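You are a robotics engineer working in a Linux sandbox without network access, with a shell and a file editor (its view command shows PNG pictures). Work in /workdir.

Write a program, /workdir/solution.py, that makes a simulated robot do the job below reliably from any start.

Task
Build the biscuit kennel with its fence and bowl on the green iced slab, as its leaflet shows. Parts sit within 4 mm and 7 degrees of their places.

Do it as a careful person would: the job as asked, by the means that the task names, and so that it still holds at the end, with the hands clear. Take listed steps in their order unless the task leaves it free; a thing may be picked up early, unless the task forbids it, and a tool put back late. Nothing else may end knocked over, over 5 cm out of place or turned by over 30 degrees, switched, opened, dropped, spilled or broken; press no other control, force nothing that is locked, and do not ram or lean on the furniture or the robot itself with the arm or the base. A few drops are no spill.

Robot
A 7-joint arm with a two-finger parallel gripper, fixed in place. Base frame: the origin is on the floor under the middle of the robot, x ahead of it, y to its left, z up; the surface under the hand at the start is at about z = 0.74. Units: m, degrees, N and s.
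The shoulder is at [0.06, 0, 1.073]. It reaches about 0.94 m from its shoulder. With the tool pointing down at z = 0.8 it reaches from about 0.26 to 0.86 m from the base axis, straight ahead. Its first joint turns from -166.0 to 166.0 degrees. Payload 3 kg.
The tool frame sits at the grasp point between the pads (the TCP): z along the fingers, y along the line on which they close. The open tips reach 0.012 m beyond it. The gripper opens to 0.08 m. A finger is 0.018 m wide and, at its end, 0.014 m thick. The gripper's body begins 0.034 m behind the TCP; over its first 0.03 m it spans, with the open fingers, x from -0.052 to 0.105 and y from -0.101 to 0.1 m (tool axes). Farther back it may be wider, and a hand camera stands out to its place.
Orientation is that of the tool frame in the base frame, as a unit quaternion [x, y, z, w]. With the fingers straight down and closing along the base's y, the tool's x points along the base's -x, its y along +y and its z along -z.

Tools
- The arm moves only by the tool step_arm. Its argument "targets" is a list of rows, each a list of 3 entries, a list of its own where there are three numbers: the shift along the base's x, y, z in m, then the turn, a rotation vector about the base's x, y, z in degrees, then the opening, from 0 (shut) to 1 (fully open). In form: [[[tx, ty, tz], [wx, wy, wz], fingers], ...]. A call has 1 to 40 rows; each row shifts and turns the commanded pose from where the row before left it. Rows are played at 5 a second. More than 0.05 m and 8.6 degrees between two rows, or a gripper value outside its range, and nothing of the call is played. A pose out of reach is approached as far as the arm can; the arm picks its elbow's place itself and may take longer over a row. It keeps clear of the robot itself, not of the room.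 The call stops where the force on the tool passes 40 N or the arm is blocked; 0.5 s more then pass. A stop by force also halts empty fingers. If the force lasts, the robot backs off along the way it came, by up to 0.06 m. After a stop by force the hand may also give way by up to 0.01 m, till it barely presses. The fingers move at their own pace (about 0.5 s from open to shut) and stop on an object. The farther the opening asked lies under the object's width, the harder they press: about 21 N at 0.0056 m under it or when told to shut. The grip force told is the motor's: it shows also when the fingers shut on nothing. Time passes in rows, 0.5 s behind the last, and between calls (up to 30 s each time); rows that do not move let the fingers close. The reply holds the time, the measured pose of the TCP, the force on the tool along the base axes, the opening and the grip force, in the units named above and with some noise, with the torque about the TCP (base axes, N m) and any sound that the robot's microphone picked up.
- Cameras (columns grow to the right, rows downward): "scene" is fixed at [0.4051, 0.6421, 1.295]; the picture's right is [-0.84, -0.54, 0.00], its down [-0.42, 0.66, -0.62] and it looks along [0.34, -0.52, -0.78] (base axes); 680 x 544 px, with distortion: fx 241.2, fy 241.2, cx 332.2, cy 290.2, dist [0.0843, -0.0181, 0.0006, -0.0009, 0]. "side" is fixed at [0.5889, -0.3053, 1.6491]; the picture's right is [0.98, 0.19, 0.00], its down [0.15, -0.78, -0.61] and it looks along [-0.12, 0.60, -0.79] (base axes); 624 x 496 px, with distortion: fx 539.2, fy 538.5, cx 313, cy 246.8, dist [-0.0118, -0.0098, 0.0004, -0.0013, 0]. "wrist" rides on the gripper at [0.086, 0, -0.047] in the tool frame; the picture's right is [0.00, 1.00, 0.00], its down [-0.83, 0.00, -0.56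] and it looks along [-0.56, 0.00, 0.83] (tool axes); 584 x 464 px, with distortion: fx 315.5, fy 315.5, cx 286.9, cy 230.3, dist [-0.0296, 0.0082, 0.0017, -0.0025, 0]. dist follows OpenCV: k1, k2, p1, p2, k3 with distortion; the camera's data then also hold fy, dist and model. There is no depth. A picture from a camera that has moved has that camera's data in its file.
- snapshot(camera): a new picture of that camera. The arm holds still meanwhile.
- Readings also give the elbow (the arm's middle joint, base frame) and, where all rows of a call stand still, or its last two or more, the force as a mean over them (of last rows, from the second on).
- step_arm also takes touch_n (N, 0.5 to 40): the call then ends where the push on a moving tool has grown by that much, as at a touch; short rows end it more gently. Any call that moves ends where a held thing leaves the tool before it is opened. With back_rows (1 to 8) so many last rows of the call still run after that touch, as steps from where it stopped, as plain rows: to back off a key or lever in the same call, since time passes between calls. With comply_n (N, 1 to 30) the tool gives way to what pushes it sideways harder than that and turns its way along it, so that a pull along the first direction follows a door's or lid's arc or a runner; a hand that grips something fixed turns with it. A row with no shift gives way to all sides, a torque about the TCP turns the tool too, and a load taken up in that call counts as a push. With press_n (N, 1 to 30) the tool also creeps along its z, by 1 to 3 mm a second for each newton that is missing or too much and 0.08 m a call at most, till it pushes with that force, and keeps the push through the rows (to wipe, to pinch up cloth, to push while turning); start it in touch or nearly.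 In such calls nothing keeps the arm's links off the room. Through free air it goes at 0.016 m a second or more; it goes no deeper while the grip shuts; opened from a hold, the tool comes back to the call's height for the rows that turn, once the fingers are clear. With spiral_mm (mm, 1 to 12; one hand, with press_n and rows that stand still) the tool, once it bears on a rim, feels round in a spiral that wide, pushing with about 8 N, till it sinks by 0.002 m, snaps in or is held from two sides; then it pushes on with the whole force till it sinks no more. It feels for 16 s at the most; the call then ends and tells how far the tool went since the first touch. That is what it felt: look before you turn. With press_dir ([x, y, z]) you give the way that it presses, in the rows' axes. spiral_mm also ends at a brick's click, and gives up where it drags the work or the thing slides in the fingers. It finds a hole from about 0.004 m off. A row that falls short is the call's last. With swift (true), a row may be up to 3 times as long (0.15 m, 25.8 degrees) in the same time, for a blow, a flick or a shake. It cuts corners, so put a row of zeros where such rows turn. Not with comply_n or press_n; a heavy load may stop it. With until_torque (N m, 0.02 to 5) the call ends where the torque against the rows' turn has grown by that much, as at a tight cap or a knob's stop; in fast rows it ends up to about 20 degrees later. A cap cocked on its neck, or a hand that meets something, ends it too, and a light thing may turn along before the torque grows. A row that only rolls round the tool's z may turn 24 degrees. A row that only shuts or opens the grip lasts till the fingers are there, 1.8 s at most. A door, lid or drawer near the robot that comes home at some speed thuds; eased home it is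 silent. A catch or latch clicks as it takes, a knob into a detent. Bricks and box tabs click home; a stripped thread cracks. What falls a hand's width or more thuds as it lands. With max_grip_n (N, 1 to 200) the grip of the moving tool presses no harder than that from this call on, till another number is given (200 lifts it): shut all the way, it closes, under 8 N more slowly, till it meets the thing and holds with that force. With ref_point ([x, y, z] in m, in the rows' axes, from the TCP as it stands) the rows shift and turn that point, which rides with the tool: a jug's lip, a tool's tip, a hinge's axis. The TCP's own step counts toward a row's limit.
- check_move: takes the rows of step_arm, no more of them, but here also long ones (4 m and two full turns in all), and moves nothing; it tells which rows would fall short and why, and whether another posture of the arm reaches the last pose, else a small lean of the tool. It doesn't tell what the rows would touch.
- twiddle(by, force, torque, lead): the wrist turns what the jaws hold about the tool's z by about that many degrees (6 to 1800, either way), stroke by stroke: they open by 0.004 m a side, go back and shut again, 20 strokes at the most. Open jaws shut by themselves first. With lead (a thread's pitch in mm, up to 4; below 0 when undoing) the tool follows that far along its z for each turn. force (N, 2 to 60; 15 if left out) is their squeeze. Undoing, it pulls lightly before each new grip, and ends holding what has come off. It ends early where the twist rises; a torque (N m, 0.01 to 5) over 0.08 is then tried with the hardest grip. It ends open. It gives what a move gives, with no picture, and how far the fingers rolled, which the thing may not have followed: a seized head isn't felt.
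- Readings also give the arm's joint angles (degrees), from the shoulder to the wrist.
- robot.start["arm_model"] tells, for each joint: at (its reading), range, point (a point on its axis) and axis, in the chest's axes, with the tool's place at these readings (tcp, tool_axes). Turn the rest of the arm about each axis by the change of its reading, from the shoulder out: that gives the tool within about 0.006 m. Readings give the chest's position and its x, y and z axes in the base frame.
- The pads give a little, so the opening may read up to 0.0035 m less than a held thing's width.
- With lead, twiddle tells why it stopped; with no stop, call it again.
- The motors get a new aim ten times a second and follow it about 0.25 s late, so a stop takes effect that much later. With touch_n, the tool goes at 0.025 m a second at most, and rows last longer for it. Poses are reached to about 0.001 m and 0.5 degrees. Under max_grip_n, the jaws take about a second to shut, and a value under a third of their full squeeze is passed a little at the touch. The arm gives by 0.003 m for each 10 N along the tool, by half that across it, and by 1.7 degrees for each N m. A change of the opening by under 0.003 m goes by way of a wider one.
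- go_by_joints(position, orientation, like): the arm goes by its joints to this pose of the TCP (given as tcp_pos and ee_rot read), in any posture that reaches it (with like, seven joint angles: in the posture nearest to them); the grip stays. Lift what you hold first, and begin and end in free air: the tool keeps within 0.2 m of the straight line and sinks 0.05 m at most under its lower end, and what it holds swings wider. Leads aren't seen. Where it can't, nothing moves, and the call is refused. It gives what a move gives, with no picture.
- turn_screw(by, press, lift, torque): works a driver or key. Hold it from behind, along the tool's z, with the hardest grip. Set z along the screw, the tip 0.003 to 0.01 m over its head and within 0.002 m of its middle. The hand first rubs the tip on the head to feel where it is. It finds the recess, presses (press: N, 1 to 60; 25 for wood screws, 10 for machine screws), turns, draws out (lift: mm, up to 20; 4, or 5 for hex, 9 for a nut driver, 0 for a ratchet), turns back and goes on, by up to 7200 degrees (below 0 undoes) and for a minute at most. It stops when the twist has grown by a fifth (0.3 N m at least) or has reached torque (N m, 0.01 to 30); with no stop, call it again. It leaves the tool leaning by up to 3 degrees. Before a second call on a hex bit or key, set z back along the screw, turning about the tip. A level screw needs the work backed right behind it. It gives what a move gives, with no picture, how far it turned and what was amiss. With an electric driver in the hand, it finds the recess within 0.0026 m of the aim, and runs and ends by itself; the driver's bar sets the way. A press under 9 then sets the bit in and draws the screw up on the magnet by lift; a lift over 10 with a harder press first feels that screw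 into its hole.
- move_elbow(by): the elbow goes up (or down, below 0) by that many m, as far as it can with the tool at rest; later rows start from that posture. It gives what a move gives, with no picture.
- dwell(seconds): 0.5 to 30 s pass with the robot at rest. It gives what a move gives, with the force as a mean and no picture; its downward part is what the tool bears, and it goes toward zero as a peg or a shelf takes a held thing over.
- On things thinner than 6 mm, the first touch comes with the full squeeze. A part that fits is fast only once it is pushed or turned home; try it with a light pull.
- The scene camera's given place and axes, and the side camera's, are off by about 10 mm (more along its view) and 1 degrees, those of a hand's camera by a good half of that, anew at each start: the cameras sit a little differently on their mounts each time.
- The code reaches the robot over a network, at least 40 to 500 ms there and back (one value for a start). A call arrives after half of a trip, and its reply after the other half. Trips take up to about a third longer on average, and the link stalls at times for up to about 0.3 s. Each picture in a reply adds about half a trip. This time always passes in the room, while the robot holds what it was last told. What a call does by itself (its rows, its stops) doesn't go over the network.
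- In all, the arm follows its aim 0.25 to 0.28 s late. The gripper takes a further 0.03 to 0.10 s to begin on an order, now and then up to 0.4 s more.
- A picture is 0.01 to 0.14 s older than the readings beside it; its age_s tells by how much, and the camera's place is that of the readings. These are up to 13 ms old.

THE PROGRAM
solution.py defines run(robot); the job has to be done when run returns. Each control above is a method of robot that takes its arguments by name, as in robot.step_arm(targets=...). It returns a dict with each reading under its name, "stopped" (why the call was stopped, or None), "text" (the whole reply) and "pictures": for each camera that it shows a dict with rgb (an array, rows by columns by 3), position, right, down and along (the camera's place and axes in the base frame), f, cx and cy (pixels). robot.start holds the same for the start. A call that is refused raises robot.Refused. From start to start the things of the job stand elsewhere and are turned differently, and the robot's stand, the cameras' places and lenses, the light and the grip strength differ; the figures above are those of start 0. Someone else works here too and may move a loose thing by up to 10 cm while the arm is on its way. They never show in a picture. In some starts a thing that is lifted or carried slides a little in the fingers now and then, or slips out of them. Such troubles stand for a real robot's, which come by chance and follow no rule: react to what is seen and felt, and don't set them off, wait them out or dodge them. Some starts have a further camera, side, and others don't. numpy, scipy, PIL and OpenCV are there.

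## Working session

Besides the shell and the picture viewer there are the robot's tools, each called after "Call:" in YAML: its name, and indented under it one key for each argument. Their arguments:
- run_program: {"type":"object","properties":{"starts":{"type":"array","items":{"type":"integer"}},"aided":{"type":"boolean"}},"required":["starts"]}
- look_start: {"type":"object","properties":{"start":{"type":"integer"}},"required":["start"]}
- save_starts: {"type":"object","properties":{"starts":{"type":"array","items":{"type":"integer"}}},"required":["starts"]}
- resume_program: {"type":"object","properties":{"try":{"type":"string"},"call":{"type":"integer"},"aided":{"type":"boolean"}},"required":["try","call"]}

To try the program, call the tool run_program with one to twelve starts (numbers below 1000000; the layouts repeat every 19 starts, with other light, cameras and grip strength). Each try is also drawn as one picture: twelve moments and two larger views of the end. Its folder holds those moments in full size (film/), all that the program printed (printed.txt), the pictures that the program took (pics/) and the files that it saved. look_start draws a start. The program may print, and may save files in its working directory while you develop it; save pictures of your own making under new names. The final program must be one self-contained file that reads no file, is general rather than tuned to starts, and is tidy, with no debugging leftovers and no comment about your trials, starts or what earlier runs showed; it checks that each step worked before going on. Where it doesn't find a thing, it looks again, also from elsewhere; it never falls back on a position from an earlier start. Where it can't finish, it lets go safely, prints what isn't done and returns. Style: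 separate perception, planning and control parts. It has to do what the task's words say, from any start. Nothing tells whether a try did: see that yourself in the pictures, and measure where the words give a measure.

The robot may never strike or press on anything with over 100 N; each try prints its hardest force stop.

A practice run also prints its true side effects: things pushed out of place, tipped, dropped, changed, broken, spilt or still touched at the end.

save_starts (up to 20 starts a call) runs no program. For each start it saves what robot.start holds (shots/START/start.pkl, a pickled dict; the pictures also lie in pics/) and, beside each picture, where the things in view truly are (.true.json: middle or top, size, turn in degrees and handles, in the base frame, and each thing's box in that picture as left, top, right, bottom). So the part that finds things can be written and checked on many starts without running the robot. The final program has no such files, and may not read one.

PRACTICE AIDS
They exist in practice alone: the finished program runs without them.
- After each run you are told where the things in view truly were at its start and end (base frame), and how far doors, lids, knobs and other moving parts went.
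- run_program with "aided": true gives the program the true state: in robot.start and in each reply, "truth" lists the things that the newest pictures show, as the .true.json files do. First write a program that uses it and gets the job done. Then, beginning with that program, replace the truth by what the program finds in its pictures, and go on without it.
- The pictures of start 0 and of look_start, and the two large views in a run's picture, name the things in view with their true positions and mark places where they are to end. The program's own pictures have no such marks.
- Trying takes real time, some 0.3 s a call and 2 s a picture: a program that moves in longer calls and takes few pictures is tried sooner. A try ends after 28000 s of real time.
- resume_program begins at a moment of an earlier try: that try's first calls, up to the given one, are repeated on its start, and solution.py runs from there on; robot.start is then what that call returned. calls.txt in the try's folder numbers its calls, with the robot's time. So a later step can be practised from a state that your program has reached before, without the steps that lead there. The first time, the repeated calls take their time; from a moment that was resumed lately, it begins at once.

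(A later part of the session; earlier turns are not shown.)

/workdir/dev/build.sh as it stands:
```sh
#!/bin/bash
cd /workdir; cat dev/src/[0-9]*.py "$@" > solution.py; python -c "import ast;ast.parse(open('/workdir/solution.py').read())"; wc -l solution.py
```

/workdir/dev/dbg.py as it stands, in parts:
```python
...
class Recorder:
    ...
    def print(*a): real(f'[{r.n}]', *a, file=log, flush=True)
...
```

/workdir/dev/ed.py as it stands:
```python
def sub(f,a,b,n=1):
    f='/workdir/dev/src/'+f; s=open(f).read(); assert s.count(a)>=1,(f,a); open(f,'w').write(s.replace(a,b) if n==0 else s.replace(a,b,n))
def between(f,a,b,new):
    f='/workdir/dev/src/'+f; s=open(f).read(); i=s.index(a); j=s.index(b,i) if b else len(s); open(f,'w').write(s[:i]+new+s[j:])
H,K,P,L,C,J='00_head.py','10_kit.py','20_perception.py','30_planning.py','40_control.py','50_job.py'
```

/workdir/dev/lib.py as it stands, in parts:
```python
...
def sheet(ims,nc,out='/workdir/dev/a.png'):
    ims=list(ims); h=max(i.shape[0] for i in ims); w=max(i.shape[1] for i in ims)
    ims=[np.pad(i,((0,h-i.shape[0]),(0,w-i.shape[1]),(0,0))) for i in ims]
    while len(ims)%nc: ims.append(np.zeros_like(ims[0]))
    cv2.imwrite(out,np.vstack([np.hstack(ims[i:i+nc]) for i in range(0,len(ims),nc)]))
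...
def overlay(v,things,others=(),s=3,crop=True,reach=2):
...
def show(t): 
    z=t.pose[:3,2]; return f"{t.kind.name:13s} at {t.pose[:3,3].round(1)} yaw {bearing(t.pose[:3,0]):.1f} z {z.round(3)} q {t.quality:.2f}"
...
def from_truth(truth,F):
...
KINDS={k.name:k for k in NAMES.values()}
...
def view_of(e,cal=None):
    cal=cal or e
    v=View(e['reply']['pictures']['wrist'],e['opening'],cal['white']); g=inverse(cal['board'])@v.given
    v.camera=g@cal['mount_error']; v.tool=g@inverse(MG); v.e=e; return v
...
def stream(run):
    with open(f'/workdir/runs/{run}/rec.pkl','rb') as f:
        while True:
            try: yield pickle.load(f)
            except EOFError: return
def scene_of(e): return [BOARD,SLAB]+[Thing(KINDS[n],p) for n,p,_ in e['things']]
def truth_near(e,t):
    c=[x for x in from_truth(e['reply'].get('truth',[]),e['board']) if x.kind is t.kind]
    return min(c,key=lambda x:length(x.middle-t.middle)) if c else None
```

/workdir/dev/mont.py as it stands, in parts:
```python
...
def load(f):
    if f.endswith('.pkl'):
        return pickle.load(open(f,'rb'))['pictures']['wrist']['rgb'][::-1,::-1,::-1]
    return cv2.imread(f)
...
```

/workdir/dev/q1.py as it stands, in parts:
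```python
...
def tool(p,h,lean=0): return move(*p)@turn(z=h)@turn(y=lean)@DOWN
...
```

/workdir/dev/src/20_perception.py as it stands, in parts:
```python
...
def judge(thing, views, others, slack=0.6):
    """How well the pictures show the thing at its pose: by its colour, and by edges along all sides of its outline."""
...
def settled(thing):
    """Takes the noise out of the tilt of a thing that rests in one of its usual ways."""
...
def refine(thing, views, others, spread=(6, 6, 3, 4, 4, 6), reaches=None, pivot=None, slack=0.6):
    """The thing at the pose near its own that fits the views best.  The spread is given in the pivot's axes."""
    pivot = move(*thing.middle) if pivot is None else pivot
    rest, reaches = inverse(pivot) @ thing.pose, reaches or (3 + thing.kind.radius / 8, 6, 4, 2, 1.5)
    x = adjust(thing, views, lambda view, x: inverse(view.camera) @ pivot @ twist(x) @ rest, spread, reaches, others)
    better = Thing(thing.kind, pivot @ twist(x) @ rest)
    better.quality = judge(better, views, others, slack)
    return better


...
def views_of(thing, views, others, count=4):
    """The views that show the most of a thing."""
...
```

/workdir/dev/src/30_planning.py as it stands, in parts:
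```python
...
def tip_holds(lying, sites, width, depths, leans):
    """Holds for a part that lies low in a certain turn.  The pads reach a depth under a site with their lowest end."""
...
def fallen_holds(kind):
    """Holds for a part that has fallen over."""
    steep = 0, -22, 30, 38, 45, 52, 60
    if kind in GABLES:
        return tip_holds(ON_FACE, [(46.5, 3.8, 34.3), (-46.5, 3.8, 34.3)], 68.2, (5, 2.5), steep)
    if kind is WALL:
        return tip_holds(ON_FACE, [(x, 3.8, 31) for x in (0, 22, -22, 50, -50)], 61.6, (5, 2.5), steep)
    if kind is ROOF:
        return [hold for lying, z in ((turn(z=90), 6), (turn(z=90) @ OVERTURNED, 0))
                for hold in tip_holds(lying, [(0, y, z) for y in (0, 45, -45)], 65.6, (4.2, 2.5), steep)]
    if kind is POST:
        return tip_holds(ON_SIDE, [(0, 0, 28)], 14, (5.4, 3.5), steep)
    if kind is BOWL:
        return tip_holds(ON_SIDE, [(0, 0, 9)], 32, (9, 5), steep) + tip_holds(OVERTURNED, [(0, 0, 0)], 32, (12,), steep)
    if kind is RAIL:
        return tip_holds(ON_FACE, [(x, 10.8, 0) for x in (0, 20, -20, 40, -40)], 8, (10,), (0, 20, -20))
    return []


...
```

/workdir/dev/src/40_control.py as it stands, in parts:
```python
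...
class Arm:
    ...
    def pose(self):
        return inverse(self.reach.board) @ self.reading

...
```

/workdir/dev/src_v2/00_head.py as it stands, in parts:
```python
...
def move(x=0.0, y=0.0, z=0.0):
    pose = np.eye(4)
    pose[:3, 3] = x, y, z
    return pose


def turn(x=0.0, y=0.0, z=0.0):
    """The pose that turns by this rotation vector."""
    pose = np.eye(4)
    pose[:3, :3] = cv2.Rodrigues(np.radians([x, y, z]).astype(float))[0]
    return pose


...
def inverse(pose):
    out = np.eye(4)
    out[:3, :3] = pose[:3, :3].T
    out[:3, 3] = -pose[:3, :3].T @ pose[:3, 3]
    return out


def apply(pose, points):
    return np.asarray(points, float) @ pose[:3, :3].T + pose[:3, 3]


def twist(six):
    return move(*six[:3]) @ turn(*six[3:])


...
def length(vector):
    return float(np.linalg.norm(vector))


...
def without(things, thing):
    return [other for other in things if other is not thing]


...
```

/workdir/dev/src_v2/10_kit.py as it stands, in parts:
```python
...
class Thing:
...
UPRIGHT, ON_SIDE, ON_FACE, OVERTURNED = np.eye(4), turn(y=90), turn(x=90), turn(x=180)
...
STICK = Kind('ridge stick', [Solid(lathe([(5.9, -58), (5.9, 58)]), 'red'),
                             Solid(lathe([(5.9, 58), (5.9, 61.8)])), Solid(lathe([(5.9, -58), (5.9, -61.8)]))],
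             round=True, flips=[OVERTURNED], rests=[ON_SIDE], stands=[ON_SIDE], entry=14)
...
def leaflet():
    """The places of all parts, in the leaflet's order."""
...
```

```bash
cd /workdir/dev; cat > t38.py <<'EOF'
from lib import *
sh=[]
for e in stream('013_start70'):
    if e['call']=='snapshot' and e['tag'][:2]==['build','search']:
        sh.append(e)
        if len(sh)==8: break
vs=[view_of(e) for e in sh]; sc=scene_of(sh[-1])
t=[x for x in sc if x.kind is STICK][0]; oth=without(sc,t); b=views_of(t,vs,oth)
new=settled(refine(t,b,oth)); print(show(t),judge(t,b,oth),judge(t,b,oth,1.2),show(new)); print([x for x in sh[-1]['reply']['truth'] if 'stick' in x['name']], show(truth_near(sh[-1],t)))
sheet([overlay(v,[x],oth,3) for x in (t,new) for v in b],4)
EOF
python t38.py
```

```text
ridge stick   at [-49.8  59.9 124.6] yaw -90.1 z [ 0.  1. -0.] q 1.00 0.4551442350778641 0.7047609523313733 ridge stick   at [-49.4  55.2 123.9] yaw -90.1 z [ 0.  1. -0.] q 1.47
[{'name': 'red striped ridge stick', 'centre': [0.568, 0.5, 0.873], 'size': [0.012, 0.012, 0.124], 'yaw': 135.0, 'tilt': 90, 'foot_top_z': [0.867, 0.879]}] ridge stick   at [-49.8  55.6 123.7] yaw 90.0 z [0. 1. 0.] q 1.00
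```

View /workdir/dev/a.png

```text
read_image /workdir/dev/a.png failed: ret.returncode=1, ret.stderr=b'convert: the picture is 6552x1860 pixels; each side may be at most 4096\n'
```

```bash
cd /workdir/dev; sed -i 's/overlay(v,\[x\],oth,3)/overlay(v,[x],oth,2)/; s/^sheet(\[\(.*\) for x/sheet([cv2.resize(\1,None,fx=.5,fy=.5) for x/' t38.py; cat > t39.py <<'EOF'
from lib import *
# offsets of each seated part by the last truth that showed it
def final(run):
    last={}; board=None
    for e in stream(run):
        if e['call']!='snapshot': continue
        for t in from_truth(e['reply'].get('truth',[]),e['board']):
            for q in leaflet():
                if q.kind is t.kind and length(t.middle-apply(q.pose,q.kind.middle))<14: last[q.name]=t.middle-apply(q.pose,q.kind.middle)
    return last
for r in sys.argv[1:]:
    l=final(r); print(r,len(l),{k:v.round(1) for k,v in l.items() if length(v)>1.9 or 'stick' in k},flush=True)
EOF
python t39.py $(cd ../runs; ls -d 013_*) | sed 's/array//g'; grep -A8 "ridge stick: ridge" ../runs/013_start70/log.txt | cut -c1-200; grep "review" ../runs/013_start70/log.txt | cut -c1-200
```

```text
013_start57 14 {'ridge stick': ([ 0.8, -0.4, -0.3])}
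013_start60 14 {'left roof': ([ 0.2, -2.8, -0.5]), 'right roof': ([ 1.8,  1.4, -0.5]), 'ridge stick': ([ 0.3,  0. , -0.8])}
013_start63 14 {'right roof': ([ 0.9,  2.1, -0.2]), 'ridge stick': ([-0.6,  0.7, -0.5])}
013_start65 14 {'ridge stick': ([ 0.2,  0.2, -0.7])}
013_start66 14 {'ridge stick': ([-0.4,  0.7, -0.8])}
013_start69 14 {'ridge stick': ([ 0.5,  1.6, -0.4])}
013_start70 14 {'ridge stick': ([ 0.2, -0.3, -0.6])}
013_start71 14 {'ridge stick': ([ 0.9, -0.1, -0.3])}
013_start72 14 {'ridge stick': ([ 1.1,  0.6, -0.4])}
013_start73 14 {'ridge stick': ([ 0.4,  0.5, -0.5])}
013_start74 14 {'right roof': ([ 1.7,  1.3, -0.5]), 'ridge stick': ([ 0.1, -0.1, -0.8]), 'side rail': ([-0.6,  1.8, -0.6])}
013_start75 14 {'ridge stick': ([ 0.5,  0.3, -0.6])}
[217] ridge stick: ridge stick to seat cost 1.9 from [276.  -25.3  13.6] w 12 h -0 lean 0 post [87. 44. 62.] h 90 lean 0 post [90. 54. -0.]
[220]      examine ridge stick [275.6 -25.5  14. ] yaw -0.2 tilt 90.0 q 0.59 [0.6 0.2]
[222]      examine ridge stick [275.5 -25.4  14.6] yaw 179.6 tilt 90.0 q 0.59 [1.1 0.4]
[226]      gripped 10.8 [ 0.1 -1.   0.1] [-1.1  0.6 -1.5  0.1  0.  -0. ]
[229]      held [ 1.6  0.3  0.1 -0.   0.7  0. ] 1.1
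[233]      touch (0, 0) -0.6 [ 1.  -0.4 -0.6 -0.3 -0.1  0. ]
[237]      examine ridge stick [-49.7  60.  124.6] yaw 89.9 tilt 90.0 q 0.90 [0.4 0.1]
[239]      examine ridge stick [-49.8  59.9 124.6] yaw -90.1 tilt 90.0 q 0.93 [0.4 0.1]
[239]    seated [0.4 0.1]
--
[432] ridge stick: ridge stick to seat cost 4.0 from [-49.4  55.2 123.9] w 12 h 90 lean 0 post [95. 53. -0.] h 90 lean 0 post [90. 54. -0.]
[435]      examine ridge stick [-49.5  54.3 124.3] yaw 89.9 tilt 90.0 q 1.83 [1. 0.]
[437]      examine ridge stick [-49.5  54.6 124.5] yaw -90.2 tilt 90.0 q 1.86 [0.8 0.1]
[441]      gripped 10.3 [-0.1  0.1  1.1] [ 0.2 -0.1  0.8  0.3  0.  -0.1]
[444]      held [-0.4 -0.5 -0.1  0.  -0.2  0. ] 1.63
[447]      touch (0, 0) 0.5 [ 0.2 -1.   0.5  0.  -0.1  0.3]
[451]      examine ridge stick [-49.1  58.8 124.3] yaw -90.2 tilt 90.0 q 1.89 [1.5 0.2]
[453]      examine ridge stick [-49.2  58.8 124.2] yaw 89.8 tilt 90.0 q 1.97 [1.4 0.2]
[453]    seated [1.4 0.2]
[52]    review 1 ['ridge stick [276.  -25.3  13.6] yaw 180.0 tilt 90.0 q 0.47', 'post [-219.2   10.2    0.2] yaw -0.2 tilt 0.0 q 0.46']
[89]    review 0 ['post [-219.2   10.2    0.2] yaw -0.2 tilt 0.0 q 0.46', 'ridge stick [276.  -25.3  13.6] yaw 180.0 tilt 90.0 q 0.68']
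[432]    review 0 ['side wall [-90.8  60.7  18.1] yaw 89.9 tilt 0.0 q 0.71', 'bowl [63.3 72.3 19.2] yaw 0.4 tilt 0.0 q 0.69']
[504]    review 0 ['side wall [-90.8  60.7  18.1] yaw 89.9 tilt 0.0 q 0.71', 'bowl [63.3 72.3 19.2] yaw 0.4 tilt 0.0 q 0.69', 'ridge stick [-49.2  58.8 124.2] yaw 89.8 tilt 90.0 q 0.72', 'side wall [-
[544]    review 0 ['side wall [-90.8  60.7  18.1] yaw 89.9 tilt 0.0 q 0.71', 'side wall [-10.1  59.1  18.6] yaw 89.7 tilt 0.0 q 0.69']
```

```bash
cd /workdir/dev; cat > t40.py <<'EOF'
from lib import *
S=[]
for run in sys.argv[1:]:
    for e in stream(run):
        if e['call']!='snapshot' or not ({'examine','regard_held'}&set(e['tag'])): continue
        tr=[t for t in from_truth(e['reply'].get('truth',[]),e['board']) if t.kind is STICK]
        v=view_of(e)
        if tr and length((tr[0].middle-v.tool[:3,3]))<130 and abs(apply(inverse(v.tool),tr[0].middle)[0])<45 and not any(n=='ridge stick' and s for n,p,s in e['things'] if 'approach' in e['tag']) and (not e['held'] or e['held'][0]=='ridge stick'):
            e['run']=run; S.append(e)
pickle.dump(S,open('/tmp/stick.pkl','wb')); print([(e['run'][-2:],e['n'],e['tag'][-2][:4]) for e in S])
EOF
python t40.py $(cd ../runs; ls -d 013_*); cat > t41.py <<'EOF'
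from lib import *
S=pickle.load(open('/tmp/stick.pkl','rb')); ims=[]
for e in S:
    if e['run'].endswith('70') and e['n'] in (220,222,229,237,239):
        v=view_of(e); t=[t for t in from_truth(e['reply']['truth'],e['board']) if t.kind is STICK][0]
        im=overlay(v,[t],[],2,crop=False); ims.append(cv2.resize(im,None,fx=.55,fy=.55,interpolation=cv2.INTER_AREA))
sheet(ims,3)
EOF
python t41.py
```

```text
[('57', 193, 'exam'), ('57', 195, 'exam'), ('57', 202, 'rega'), ('57', 211, 'exam'), ('57', 213, 'exam'), ('57', 358, 'exam'), ('60', 189, 'exam'), ('60', 191, 'exam'), ('60', 198, 'rega'), ('60', 207, 'exam'), ('60', 209, 'exam'), ('60', 482, 'exam'), ('63', 178, 'exam'), ('63', 180, 'exam'), ('63', 189, 'rega'), ('63', 197, 'exam'), ('63', 199, 'exam'), ('63', 356, 'exam'), ('65', 185, 'exam'), ('65', 187, 'exam'), ('65', 195, 'rega'), ('65', 201, 'exam'), ('65', 203, 'exam'), ('65', 361, 'exam'), ('66', 186, 'exam'), ('66', 188, 'exam'), ('66', 195, 'rega'), ('66', 201, 'exam'), ('66', 203, 'exam'), ('66', 339, 'exam'), ('69', 190, 'exam'), ('69', 192, 'exam'), ('69', 198, 'rega'), ('69', 207, 'exam'), ('69', 209, 'exam'), ('69', 352, 'exam'), ('70', 220, 'exam'), ('70', 222, 'exam'), ('70', 229, 'rega'), ('70', 237, 'exam'), ('70', 239, 'exam'), ('70', 389, 'exam'), ('70', 435, 'exam'), ('70', 437, 'exam'), ('70', 444, 'rega'), ('70', 451, 'exam'), ('70', 453, 'exam'), ('70', 524, 'exam'), ('71', 223, 'exam'), ('71', 225, 'exam'), ('71', 232, 'rega'), ('71', 238, 'exam'), ('71', 240, 'exam'), ('71', 388, 'exam'), ('71', 481, 'exam'), ('72', 180, 'exam'), ('72', 182, 'exam'), ('72', 191, 'rega'), ('72', 197, 'exam'), ('72', 199, 'exam'), ('72', 339, 'exam'), ('73', 191, 'exam'), ('73', 193, 'exam'), ('73', 201, 'rega'), ('73', 208, 'exam'), ('73', 210, 'exam'), ('73',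 341, 'exam'), ('74', 229, 'exam'), ('74', 231, 'exam'), ('74', 237, 'rega'), ('74', 244, 'exam'), ('74', 246, 'exam'), ('74', 402, 'exam'), ('75', 183, 'exam'), ('75', 185, 'exam'), ('75', 194, 'rega'), ('75', 201, 'exam'), ('75', 203, 'exam'), ('75', 329, 'exam')]
```

View /workdir/dev/a.png

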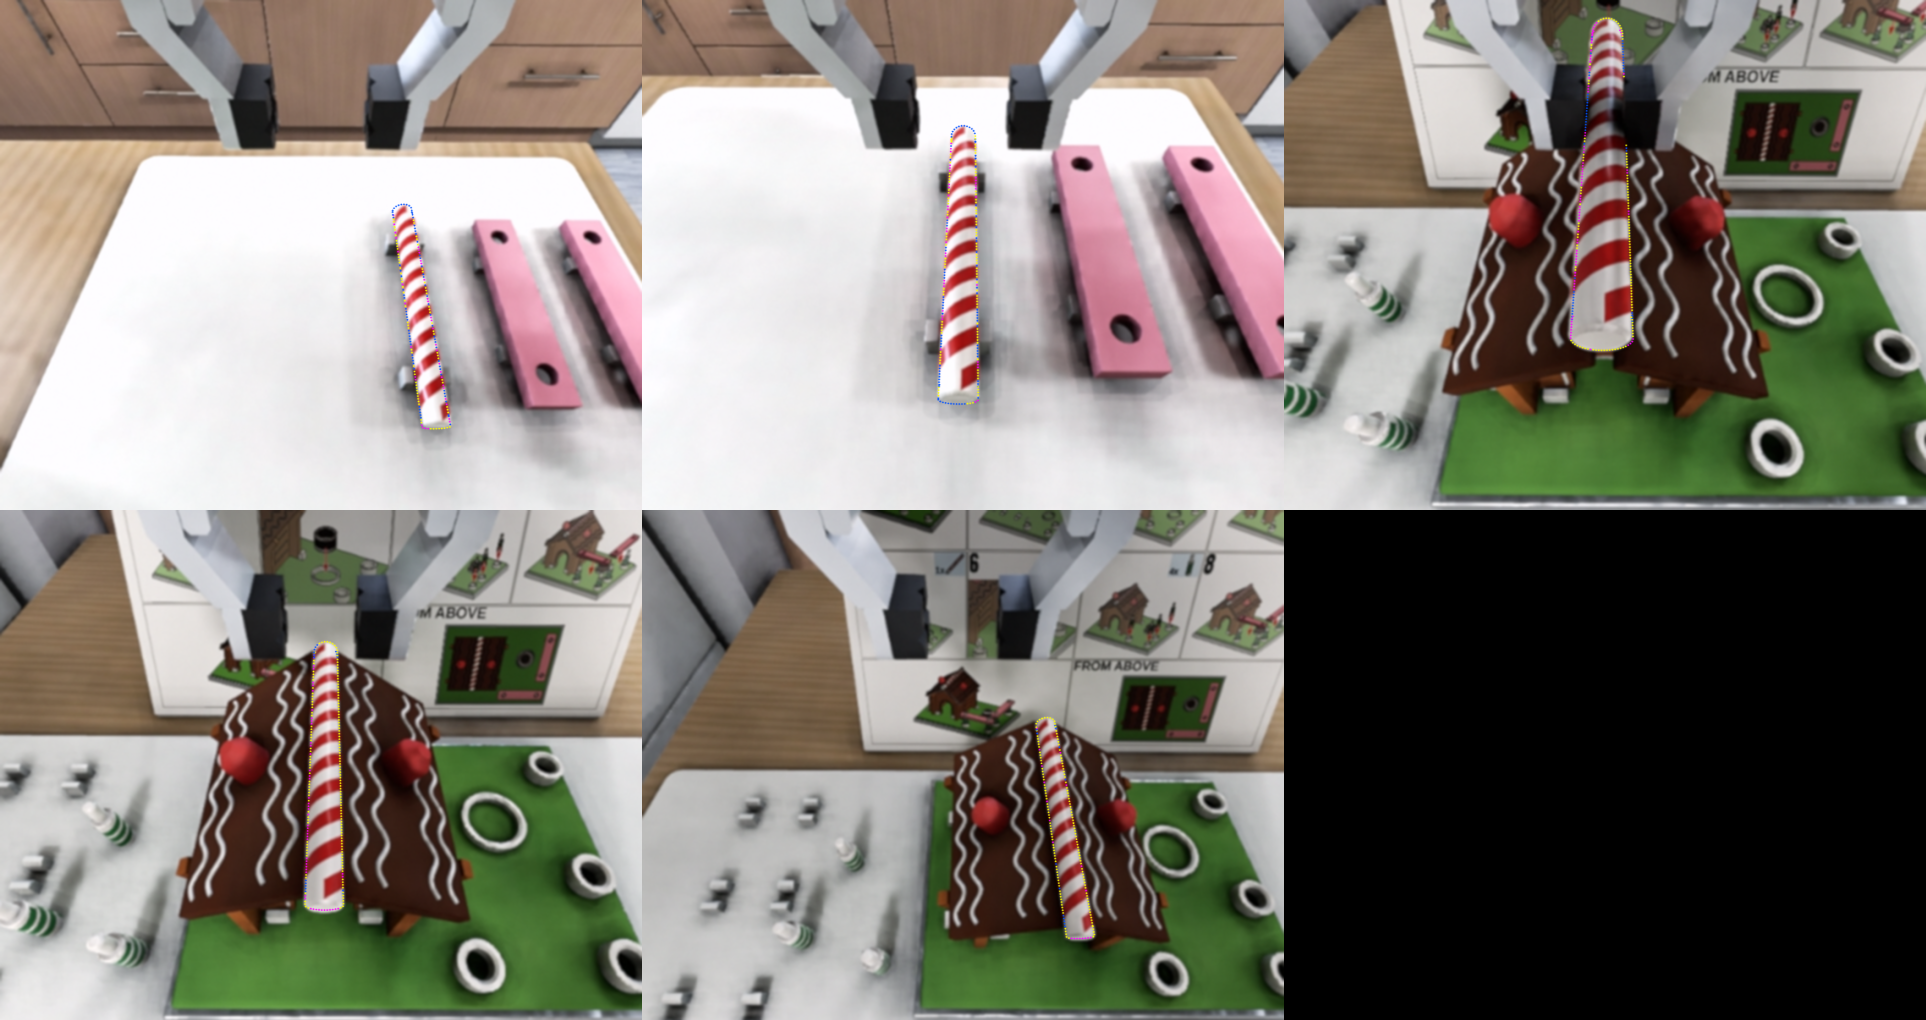

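```bash
cd /workdir/dev; cat > t42.py <<'EOF'
from lib import *
S=pickle.load(open('/tmp/stick.pkl','rb'))
for r in sorted({e['run'] for e in S}):
    E=[e for e in S if e['run']==r][:5]
    for name,es in (('pick',E[:2]),('held',E[2:3]),('seat',E[3:5])):
        vs=[view_of(e) for e in es]; e=es[-1]; t=[t for t in from_truth(e['reply']['truth'],e['board']) if t.kind is STICK][0]
        oth=[x for x in scene_of(e) if x.kind is not STICK]; out=''
        for d in (-9,-6,-3,0,3,6,9):
            if name=='held':
                g=Thing(STICK,vs[0].tool@e['held'][1]); g.pose=g.pose@move(z=(t.middle-g.middle)@g.pose[:3,2]); ax=g.pose[:3,2]*np.sign(g.pose[:3,2]@t.pose[:3,2]); g.pose=move(*ax*d)@g.pose
                s=refine(g,vs,oth,(3,1,1.5,.7,1.5,.7),(5,3,3,2,1.5,1),vs[0].tool,slack=1.2)
            else: s=settled(refine(Thing(STICK,t.pose@move(z=d)),vs,oth,(4,4,2,3,3,4) if name=='pick' else (2,2,1,2,2,2)))
            out+=f'  {(s.middle-t.middle)@t.pose[:3,2]:5.1f}:{s.quality:.2f}'
        print(r[-2:],name,out,flush=True)
EOF
python t42.py
```

```text
57 pick    -8.8:0.68   -6.1:0.71   -3.1:0.75    0.7:1.20    2.2:1.14    5.8:0.87    9.6:0.86
57 held    -8.6:0.67   -5.9:0.51   -0.9:1.53   -0.8:1.51    2.6:0.77    6.7:1.18    9.6:0.68
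57 seat    -9.0:0.82   -6.0:0.90   -2.6:1.04   -0.5:2.13    3.0:1.30    6.0:1.03    8.8:1.03
60 pick    -8.4:0.61   -6.7:0.60   -3.0:0.65   -0.1:1.14    2.1:1.07    5.8:0.67    9.8:0.72
60 held    -9.1:0.46   -6.3:0.69   -2.7:0.56    0.1:1.49    0.2:1.49    4.9:0.71    8.6:0.70
60 seat    -8.9:0.75   -5.1:0.90   -3.0:0.83    0.2:1.90    2.5:1.29    5.9:0.94    8.9:0.85
63 pick    -8.9:0.68   -6.4:0.81   -2.9:0.89    0.1:1.45    2.7:1.26    4.9:0.90    9.0:0.78
63 held   -10.3:0.86   -5.4:0.77   -1.0:1.72   -0.7:1.72    2.9:1.03    5.5:1.09    8.8:0.74
63 seat    -8.9:0.84   -6.4:1.04   -0.8:2.03   -0.7:2.08    2.9:1.11    6.0:1.01    9.0:0.96
65 pick    -9.2:0.64   -5.9:0.68   -4.0:0.84    0.4:1.39    2.9:1.11    5.6:0.79    9.1:0.75
65 held    -8.3:0.84   -6.1:0.71   -2.6:0.71    1.0:1.72    1.2:1.70    5.5:1.07    8.8:0.92
65 seat    -9.0:0.79   -5.1:1.03   -3.0:0.95    0.4:1.95    1.1:1.59    5.9:1.05    8.8:1.00
66 pick    -8.8:0.65   -6.0:0.68   -3.1:0.76    0.4:1.14    2.3:1.11    6.3:0.84    8.5:0.84
66 held   -10.0:0.77   -5.0:0.82   -2.5:1.04    0.6:1.69    0.8:1.70    4.7:1.09    8.1:0.86
66 seat    -8.8:0.88   -7.2:1.00   -3.0:0.93    0.3:2.06    2.7:1.31    5.8:1.06    9.1:0.98
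69 pick    -8.1:0.68   -5.7:0.81   -3.8:0.86    0.6:1.41    2.9:1.04    4.6:0.94    9.1:0.63
69 held    -7.3:0.84   -7.2:0.86   -2.7:0.82   -0.0:1.71    0.1:1.72    4.5:1.18    8.3:0.68
69 seat    -9.0:0.69   -6.0:0.75   -2.9:0.94   -0.2:1.83    2.6:1.11    5.9:0.93    9.0:0.84
70 pick    -9.5:0.51   -6.1:0.56   -3.8:0.59    0.2:1.02    2.5:0.95    5.9:0.60    9.8:0.63
70 held    -9.0:0.64   -5.6:0.67   -0.8:1.72   -0.7:1.73    1.7:1.18    5.3:0.95    9.5:0.74
70 seat    -9.0:0.72   -5.9:0.78   -2.7:0.87    0.8:1.87    0.8:1.91    5.9:0.71    8.9:0.65
71 pick    -9.0:0.66   -6.5:0.70   -3.0:0.85    0.5:1.01    3.0:1.07    5.7:0.79    9.8:0.82
71 held    -9.0:0.69   -5.8:0.51   -2.2:0.85    0.2:1.37    0.5:1.38    5.2:0.98    7.9:0.76
71 seat    -8.9:0.83   -5.9:1.00   -3.0:0.91    0.4:2.14    0.6:2.15    5.9:1.04    8.9:1.00
72 pick    -8.4:0.64   -6.1:0.71   -2.5:0.82    0.4:1.23    2.0:1.28    5.1:0.81    9.6:0.79
72 held    -8.4:0.65   -6.0:0.61   -2.7:0.71    0.2:1.62    0.6:1.58    5.6:1.28    8.1:0.93
72 seat    -8.9:0.79   -6.0:0.85   -3.0:0.92    0.6:1.97    1.2:1.76    5.9:1.05    9.0:0.99
73 pick    -8.9:0.82   -5.2:1.00   -2.9:1.22    0.2:1.65    3.1:1.00    6.2:1.16    8.3:0.74
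73 held    -8.2:0.60   -5.4:1.19   -0.0:1.62    0.0:1.61    2.2:0.71    6.3:0.80    9.3:0.54
73 seat    -9.0:0.96   -5.9:1.02   -2.6:1.39   -0.3:1.99    3.6:1.02    6.0:0.90    8.9:0.86
74 pick    -8.6:0.55   -6.6:0.75   -3.8:0.72   -0.5:1.37    2.4:1.04    6.4:0.59    9.8:0.59
74 held    -8.8:0.62   -5.2:0.81   -2.1:0.86    0.3:1.62    0.5:1.61    5.5:1.19    9.1:0.69
74 seat    -8.9:0.65   -6.0:0.69   -3.3:0.93   -0.3:1.67    2.8:0.93    5.9:0.82    9.0:0.87
75 pick    -9.4:0.52   -6.0:0.62   -3.5:0.62    0.9:1.30    3.3:1.15    5.3:0.71    9.0:0.62
75 held    -9.3:0.50   -5.1:0.72   -3.5:0.96   -0.0:1.55    0.0:1.54    4.2:0.99    8.9:0.55
75 seat    -8.9:0.77   -6.0:0.85   -3.1:1.00    0.3:2.06    2.7:1.27    6.0:0.99    9.1:0.97
```

```bash
cd /workdir/dev; cat > e8.py <<'EOF'
from ed import *
sub(P,'''    better = Thing(thing.kind, pivot @ twist(x) @ rest)
    better.quality = judge(better, views, others, slack)
    return better
''','''    # The stick's stripes hold the fit wherever it starts along its axis, so the places along there are compared.
    slides = np.linspace(-12, 12, 21) if thing.kind is STICK else [0]
    fits = [Thing(thing.kind, pivot @ twist(x) @ rest @ move(z=slide)) for slide in slides]
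    for fit in fits:
        fit.quality = judge(fit, views, others, slack)
    return max(fits, key=lambda fit: fit.quality)
''')
EOF
python e8.py; sed -i 's/(-9,-6,-3,0,3,6,9)/(-9,-5,0,4,8)/' t42.py; time python t42.py
```

```text
57 pick     0.8:1.21    0.8:1.21    3.1:1.23    2.3:1.18    2.5:1.14
57 held    -0.2:1.55    0.0:1.57   -0.8:1.51   -0.2:1.56   -0.3:1.57
57 seat    -0.6:2.15   -0.2:1.96   -0.5:2.13    0.0:1.89   -0.4:2.15
60 pick    -0.0:1.14   -0.6:1.08   -0.1:1.14    1.7:1.03   -0.3:1.22
60 held     0.5:1.53    0.9:1.51    0.1:1.49    1.2:1.54    0.0:1.50
60 seat     0.7:1.97   -0.2:1.76    0.2:1.90    0.3:1.86   -0.3:1.57
63 pick     3.1:1.24    0.5:1.37    0.1:1.45   -0.2:1.45   -0.2:1.44
63 held    -0.7:1.72   -0.7:1.68   -0.7:1.72   -0.1:1.72   -0.5:1.71
63 seat    -0.5:2.06   -0.2:1.88   -0.7:2.08   -0.8:2.05   -0.4:2.11
65 pick     0.4:1.40    0.8:1.29    0.4:1.39    0.1:1.30    0.5:1.39
65 held     1.3:1.72    2.2:1.72    1.0:1.72    1.3:1.71    1.6:1.69
65 seat     0.6:1.91   -0.1:1.53    0.4:1.95    0.1:1.88    0.8:1.73
66 pick     3.2:1.12    1.9:1.06    0.4:1.14    0.2:1.10    3.3:1.13
66 held     0.8:1.71    1.8:1.44    0.6:1.69    0.6:1.77    0.8:1.73
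66 seat     0.8:1.94    0.6:2.13    0.3:2.06    0.2:1.90   -0.2:1.72
69 pick     0.3:1.29    0.4:1.32    0.6:1.41    0.6:1.41    0.6:1.41
69 held    -0.1:1.70   -0.1:1.70   -0.0:1.71    0.1:1.73    0.5:1.73
69 seat    -0.6:1.77    0.2:1.85   -0.2:1.83    0.3:1.67   -0.4:1.90
70 pick     0.1:0.96    0.3:1.00    0.2:1.02    0.6:0.98    0.4:1.02
70 held    -0.6:1.73   -1.7:1.53   -0.7:1.73   -0.5:1.65   -0.5:1.74
70 seat     0.6:1.93    1.0:1.85    0.8:1.87    0.4:1.90    0.6:1.89
71 pick     3.0:1.11    3.0:1.08    2.9:1.14    3.0:1.08    2.2:1.17
71 held    -0.6:1.38   -0.6:1.38   -1.0:1.41   -1.0:1.39   -1.2:1.42
71 seat     0.7:2.14    0.2:2.09    0.4:2.14    0.0:1.94    0.7:2.16
72 pick    -0.0:1.25    1.9:1.17    0.4:1.23    0.3:1.34    0.6:1.31
72 held     1.2:1.59    1.0:1.58    0.2:1.62    0.9:1.54    1.2:1.46
72 seat     0.7:1.98    1.0:1.96    0.6:1.97    0.2:1.74    0.8:2.02
73 pick     0.7:1.63   -0.0:1.71    0.2:1.65    0.5:1.67    0.7:1.61
73 held    -1.0:1.64   -0.5:1.61    0.0:1.61   -1.1:1.60    0.8:1.57
73 seat    -0.6:2.02   -0.1:1.98   -0.3:1.99    0.3:1.68   -0.4:1.91
74 pick    -0.2:1.18   -0.2:1.24   -0.5:1.37   -1.1:1.03   -0.1:1.24
74 held     0.8:1.61    0.9:1.65    0.3:1.62    0.8:1.65    1.5:1.71
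74 seat    -0.5:1.68   -0.2:1.71   -0.3:1.67    0.2:1.50   -0.4:1.70
75 pick     1.4:1.07    0.4:0.99    0.9:1.30    1.0:1.31    0.9:1.30
75 held     0.3:1.51   -1.1:1.38   -0.0:1.55    0.2:1.55    0.3:1.49
75 seat     0.7:1.73   -0.2:1.82    0.3:2.06    0.3:1.96    0.7:1.82
real	2m54.238s
user	2m47.312s
sys	0m0.956s
```

```bash
cd /workdir/dev; cat > t43.py <<'EOF'
from lib import *
# truth offset of each part right after it was seated, and the program's estimate
seats=leaflet(); R={}
for run in sys.argv[1:]:
    seen=set()
    for e in stream(run):
        if e['call']=='snapshot' and 'move_part' in e['tag'] and 'examine' in e['tag']:
            n,p,_=e['things'][-1]; t=Thing(KINDS[n],p); x=truth_near(e,t); q=[q for q in seats if q.kind is t.kind and length(t.middle-apply(q.pose,q.kind.middle))<8]
            if x and q and q[0].name not in seen: seen.add(q[0].name); R.setdefault(q[0].name,[]).append(x.middle-apply(q[0].pose,q[0].kind.middle))
for k,v in R.items(): v=np.array(v); print(k,'mean',v.mean(0).round(1),'sd',v.std(0).round(1),'max',abs(v).max(0).round(1))
EOF
python t43.py $(cd ../runs; ls -d 013_*); grep -h -A9 " roof: roof to seat" ../runs/013_start60/log.txt | cut -c1-150
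```

```text
back gable mean [ 0.3  0.2 -0.3] sd [0.5 0.6 0.2] max [1.  1.2 0.5]
front gable mean [-0.2  0.1 -0.3] sd [0.6 0.5 0.2] max [1.1 1.  0.5]
right wall mean [-0.1  0.  -0.3] sd [0.6 0.6 0.2] max [1.1 1.2 0.5]
left wall mean [-0.1  0.4 -0.3] sd [0.6 0.6 0.2] max [0.9 1.4 0.5]
left roof mean [-0.5 -0.  -0.3] sd [0.5 0.9 0.2] max [1.3 2.1 0.5]
right roof mean [ 0.6  0.3 -0.3] sd [0.5 0.8 0.3] max [1.3 1.4 1. ]
ridge stick mean [ 0.1 -0.1 -0.6] sd [0.4 1.4 0.2] max [0.8 4.4 0.8]
bowl mean [-0.4  0.5 -0.4] sd [0.7 0.5 0.2] max [1.4 1.4 0.7]
post 1 mean [-0.3  0.  -0.3] sd [0.5 0.5 0.2] max [1.  0.9 0.6]
post 2 mean [-0.1  0.2 -0.3] sd [0.7 1.2 0.2] max [1.2 2.6 0.6]
post 3 mean [-0.1  0.3 -0.3] sd [0.4 0.8 0.2] max [0.8 1.8 0.6]
post 4 mean [ 0.2  0.3 -0.3] sd [0.4 0.6 0.2] max [0.9 1.2 0.6]
side rail mean [-0.3 -0.1 -0.3] sd [0.6 0.8 0.2] max [1.3 1.8 0.6]
front rail mean [-0.   0.7 -0.3] sd [0.9 0.7 0.2] max [1.5 1.5 0.5]
[143] left roof: roof to seat cost 3.6 from [215.2  85.1  12.3] w 18 h 105 lean 0 post [ 58.  49. -45.] h 105 lean 35 post [186.  46.  -9.]
[146]      examine roof [214.8  85.1  -0.1] yaw 180.0 tilt 0.0 q 1.28 [0.6 0.1]
[148]      examine roof [214.9  85.   -0. ] yaw 180.0 tilt 0.0 q 1.29 [0.5 0. ]
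[154]      gripped 16.400000000000002 [-0.6 -0.2 -0.7] [-0.4 -0.1  0.7 -0.1  0.1 -0.1]
[157]      held [-0.8 -0.3  0.8  0.4 -1.2  0.6] 0.9
[159]      touch (0, 0) -1.4 [-0.5 -0.4 -1.4  0.4  0.1  0.2]
[163]      examine roof [-78.9  58.3  97.7] yaw 0.2 tilt 34.7 q 1.13 [1.8 0.4]
[165]      examine roof [-78.9  58.3  97.6] yaw 0.2 tilt 34.7 q 1.16 [1.9 0.4]
[165]    seated [1.9 0.4]
[165] right roof: roof to seat cost 3.8 from [331.   61.1  12.1] w 18 h 10 lean 8 post [33. 48. 45.] h -0 lean 27 post [143.  57.  70.]
[169]      examine roof [330.8  61.2   0.2] yaw 9.7 tilt 0.0 q 1.18 [0.2 0.1]
[171]      examine roof [330.8  61.1   0.3] yaw 9.7 tilt 0.0 q 1.18 [0.3 0.1]
[174]      gripped 16.1 [0.3 0.1 0.8] [-0.2  0.2 -0.3 -0.1  0.3  0.1]
[177]      held [-0.3 -1.1  0.5  0.5 -0.3  0.5] 0.58
[180]      touch (0, 0) 0.1 [0.2 0.3 0.1 0.3 0.  0. ]
[184]      examine roof [-20.6  62.3  97.7] yaw 0.1 tilt 34.8 q 0.88 [2.6 0.3]
[186]      examine roof [-20.4  62.5  97.5] yaw 0.1 tilt 34.8 q 0.94 [2.8 0.3]
[186]    seated [2.8 0.3]
[186] ridge stick: ridge stick to seat cost 1.7 from [272.8 -25.4  13.5] w 12 h 0 lean 0 post [116.  39.  51.] h 90 lean 0 post [180.  43. -10.]
```

```bash
cd /workdir/dev; cat > e9.py <<'EOF'
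from ed import *
sub(L,'''        return tip_holds(ON_SIDE, [(0, 0, 28)], 14, (5.4, 3.5), steep)
''','''        return (tip_holds(ON_SIDE, [(0, 0, 28)], 14, (5.4, 3.5), steep)
                + tip_holds(turn(z=90) @ ON_SIDE, [(0, y, 25) for y in (0, 5, -5)], 50, (5.4,), (0, 15, -15)))
''')
EOF
python e9.py; sed -i "s/^LIMIT, DROPS = .*/LIMIT, DROPS = 2600, {'closed gable': .3, 'doorway gable': .3, 'side wall': .25, 'roof': .3, 'ridge stick': .4, 'bowl': .3, 'post': .2, 'rail': .25}/" dbg.py; ./build.sh dev/dbg.py
```

```text
1905 solution.py
```

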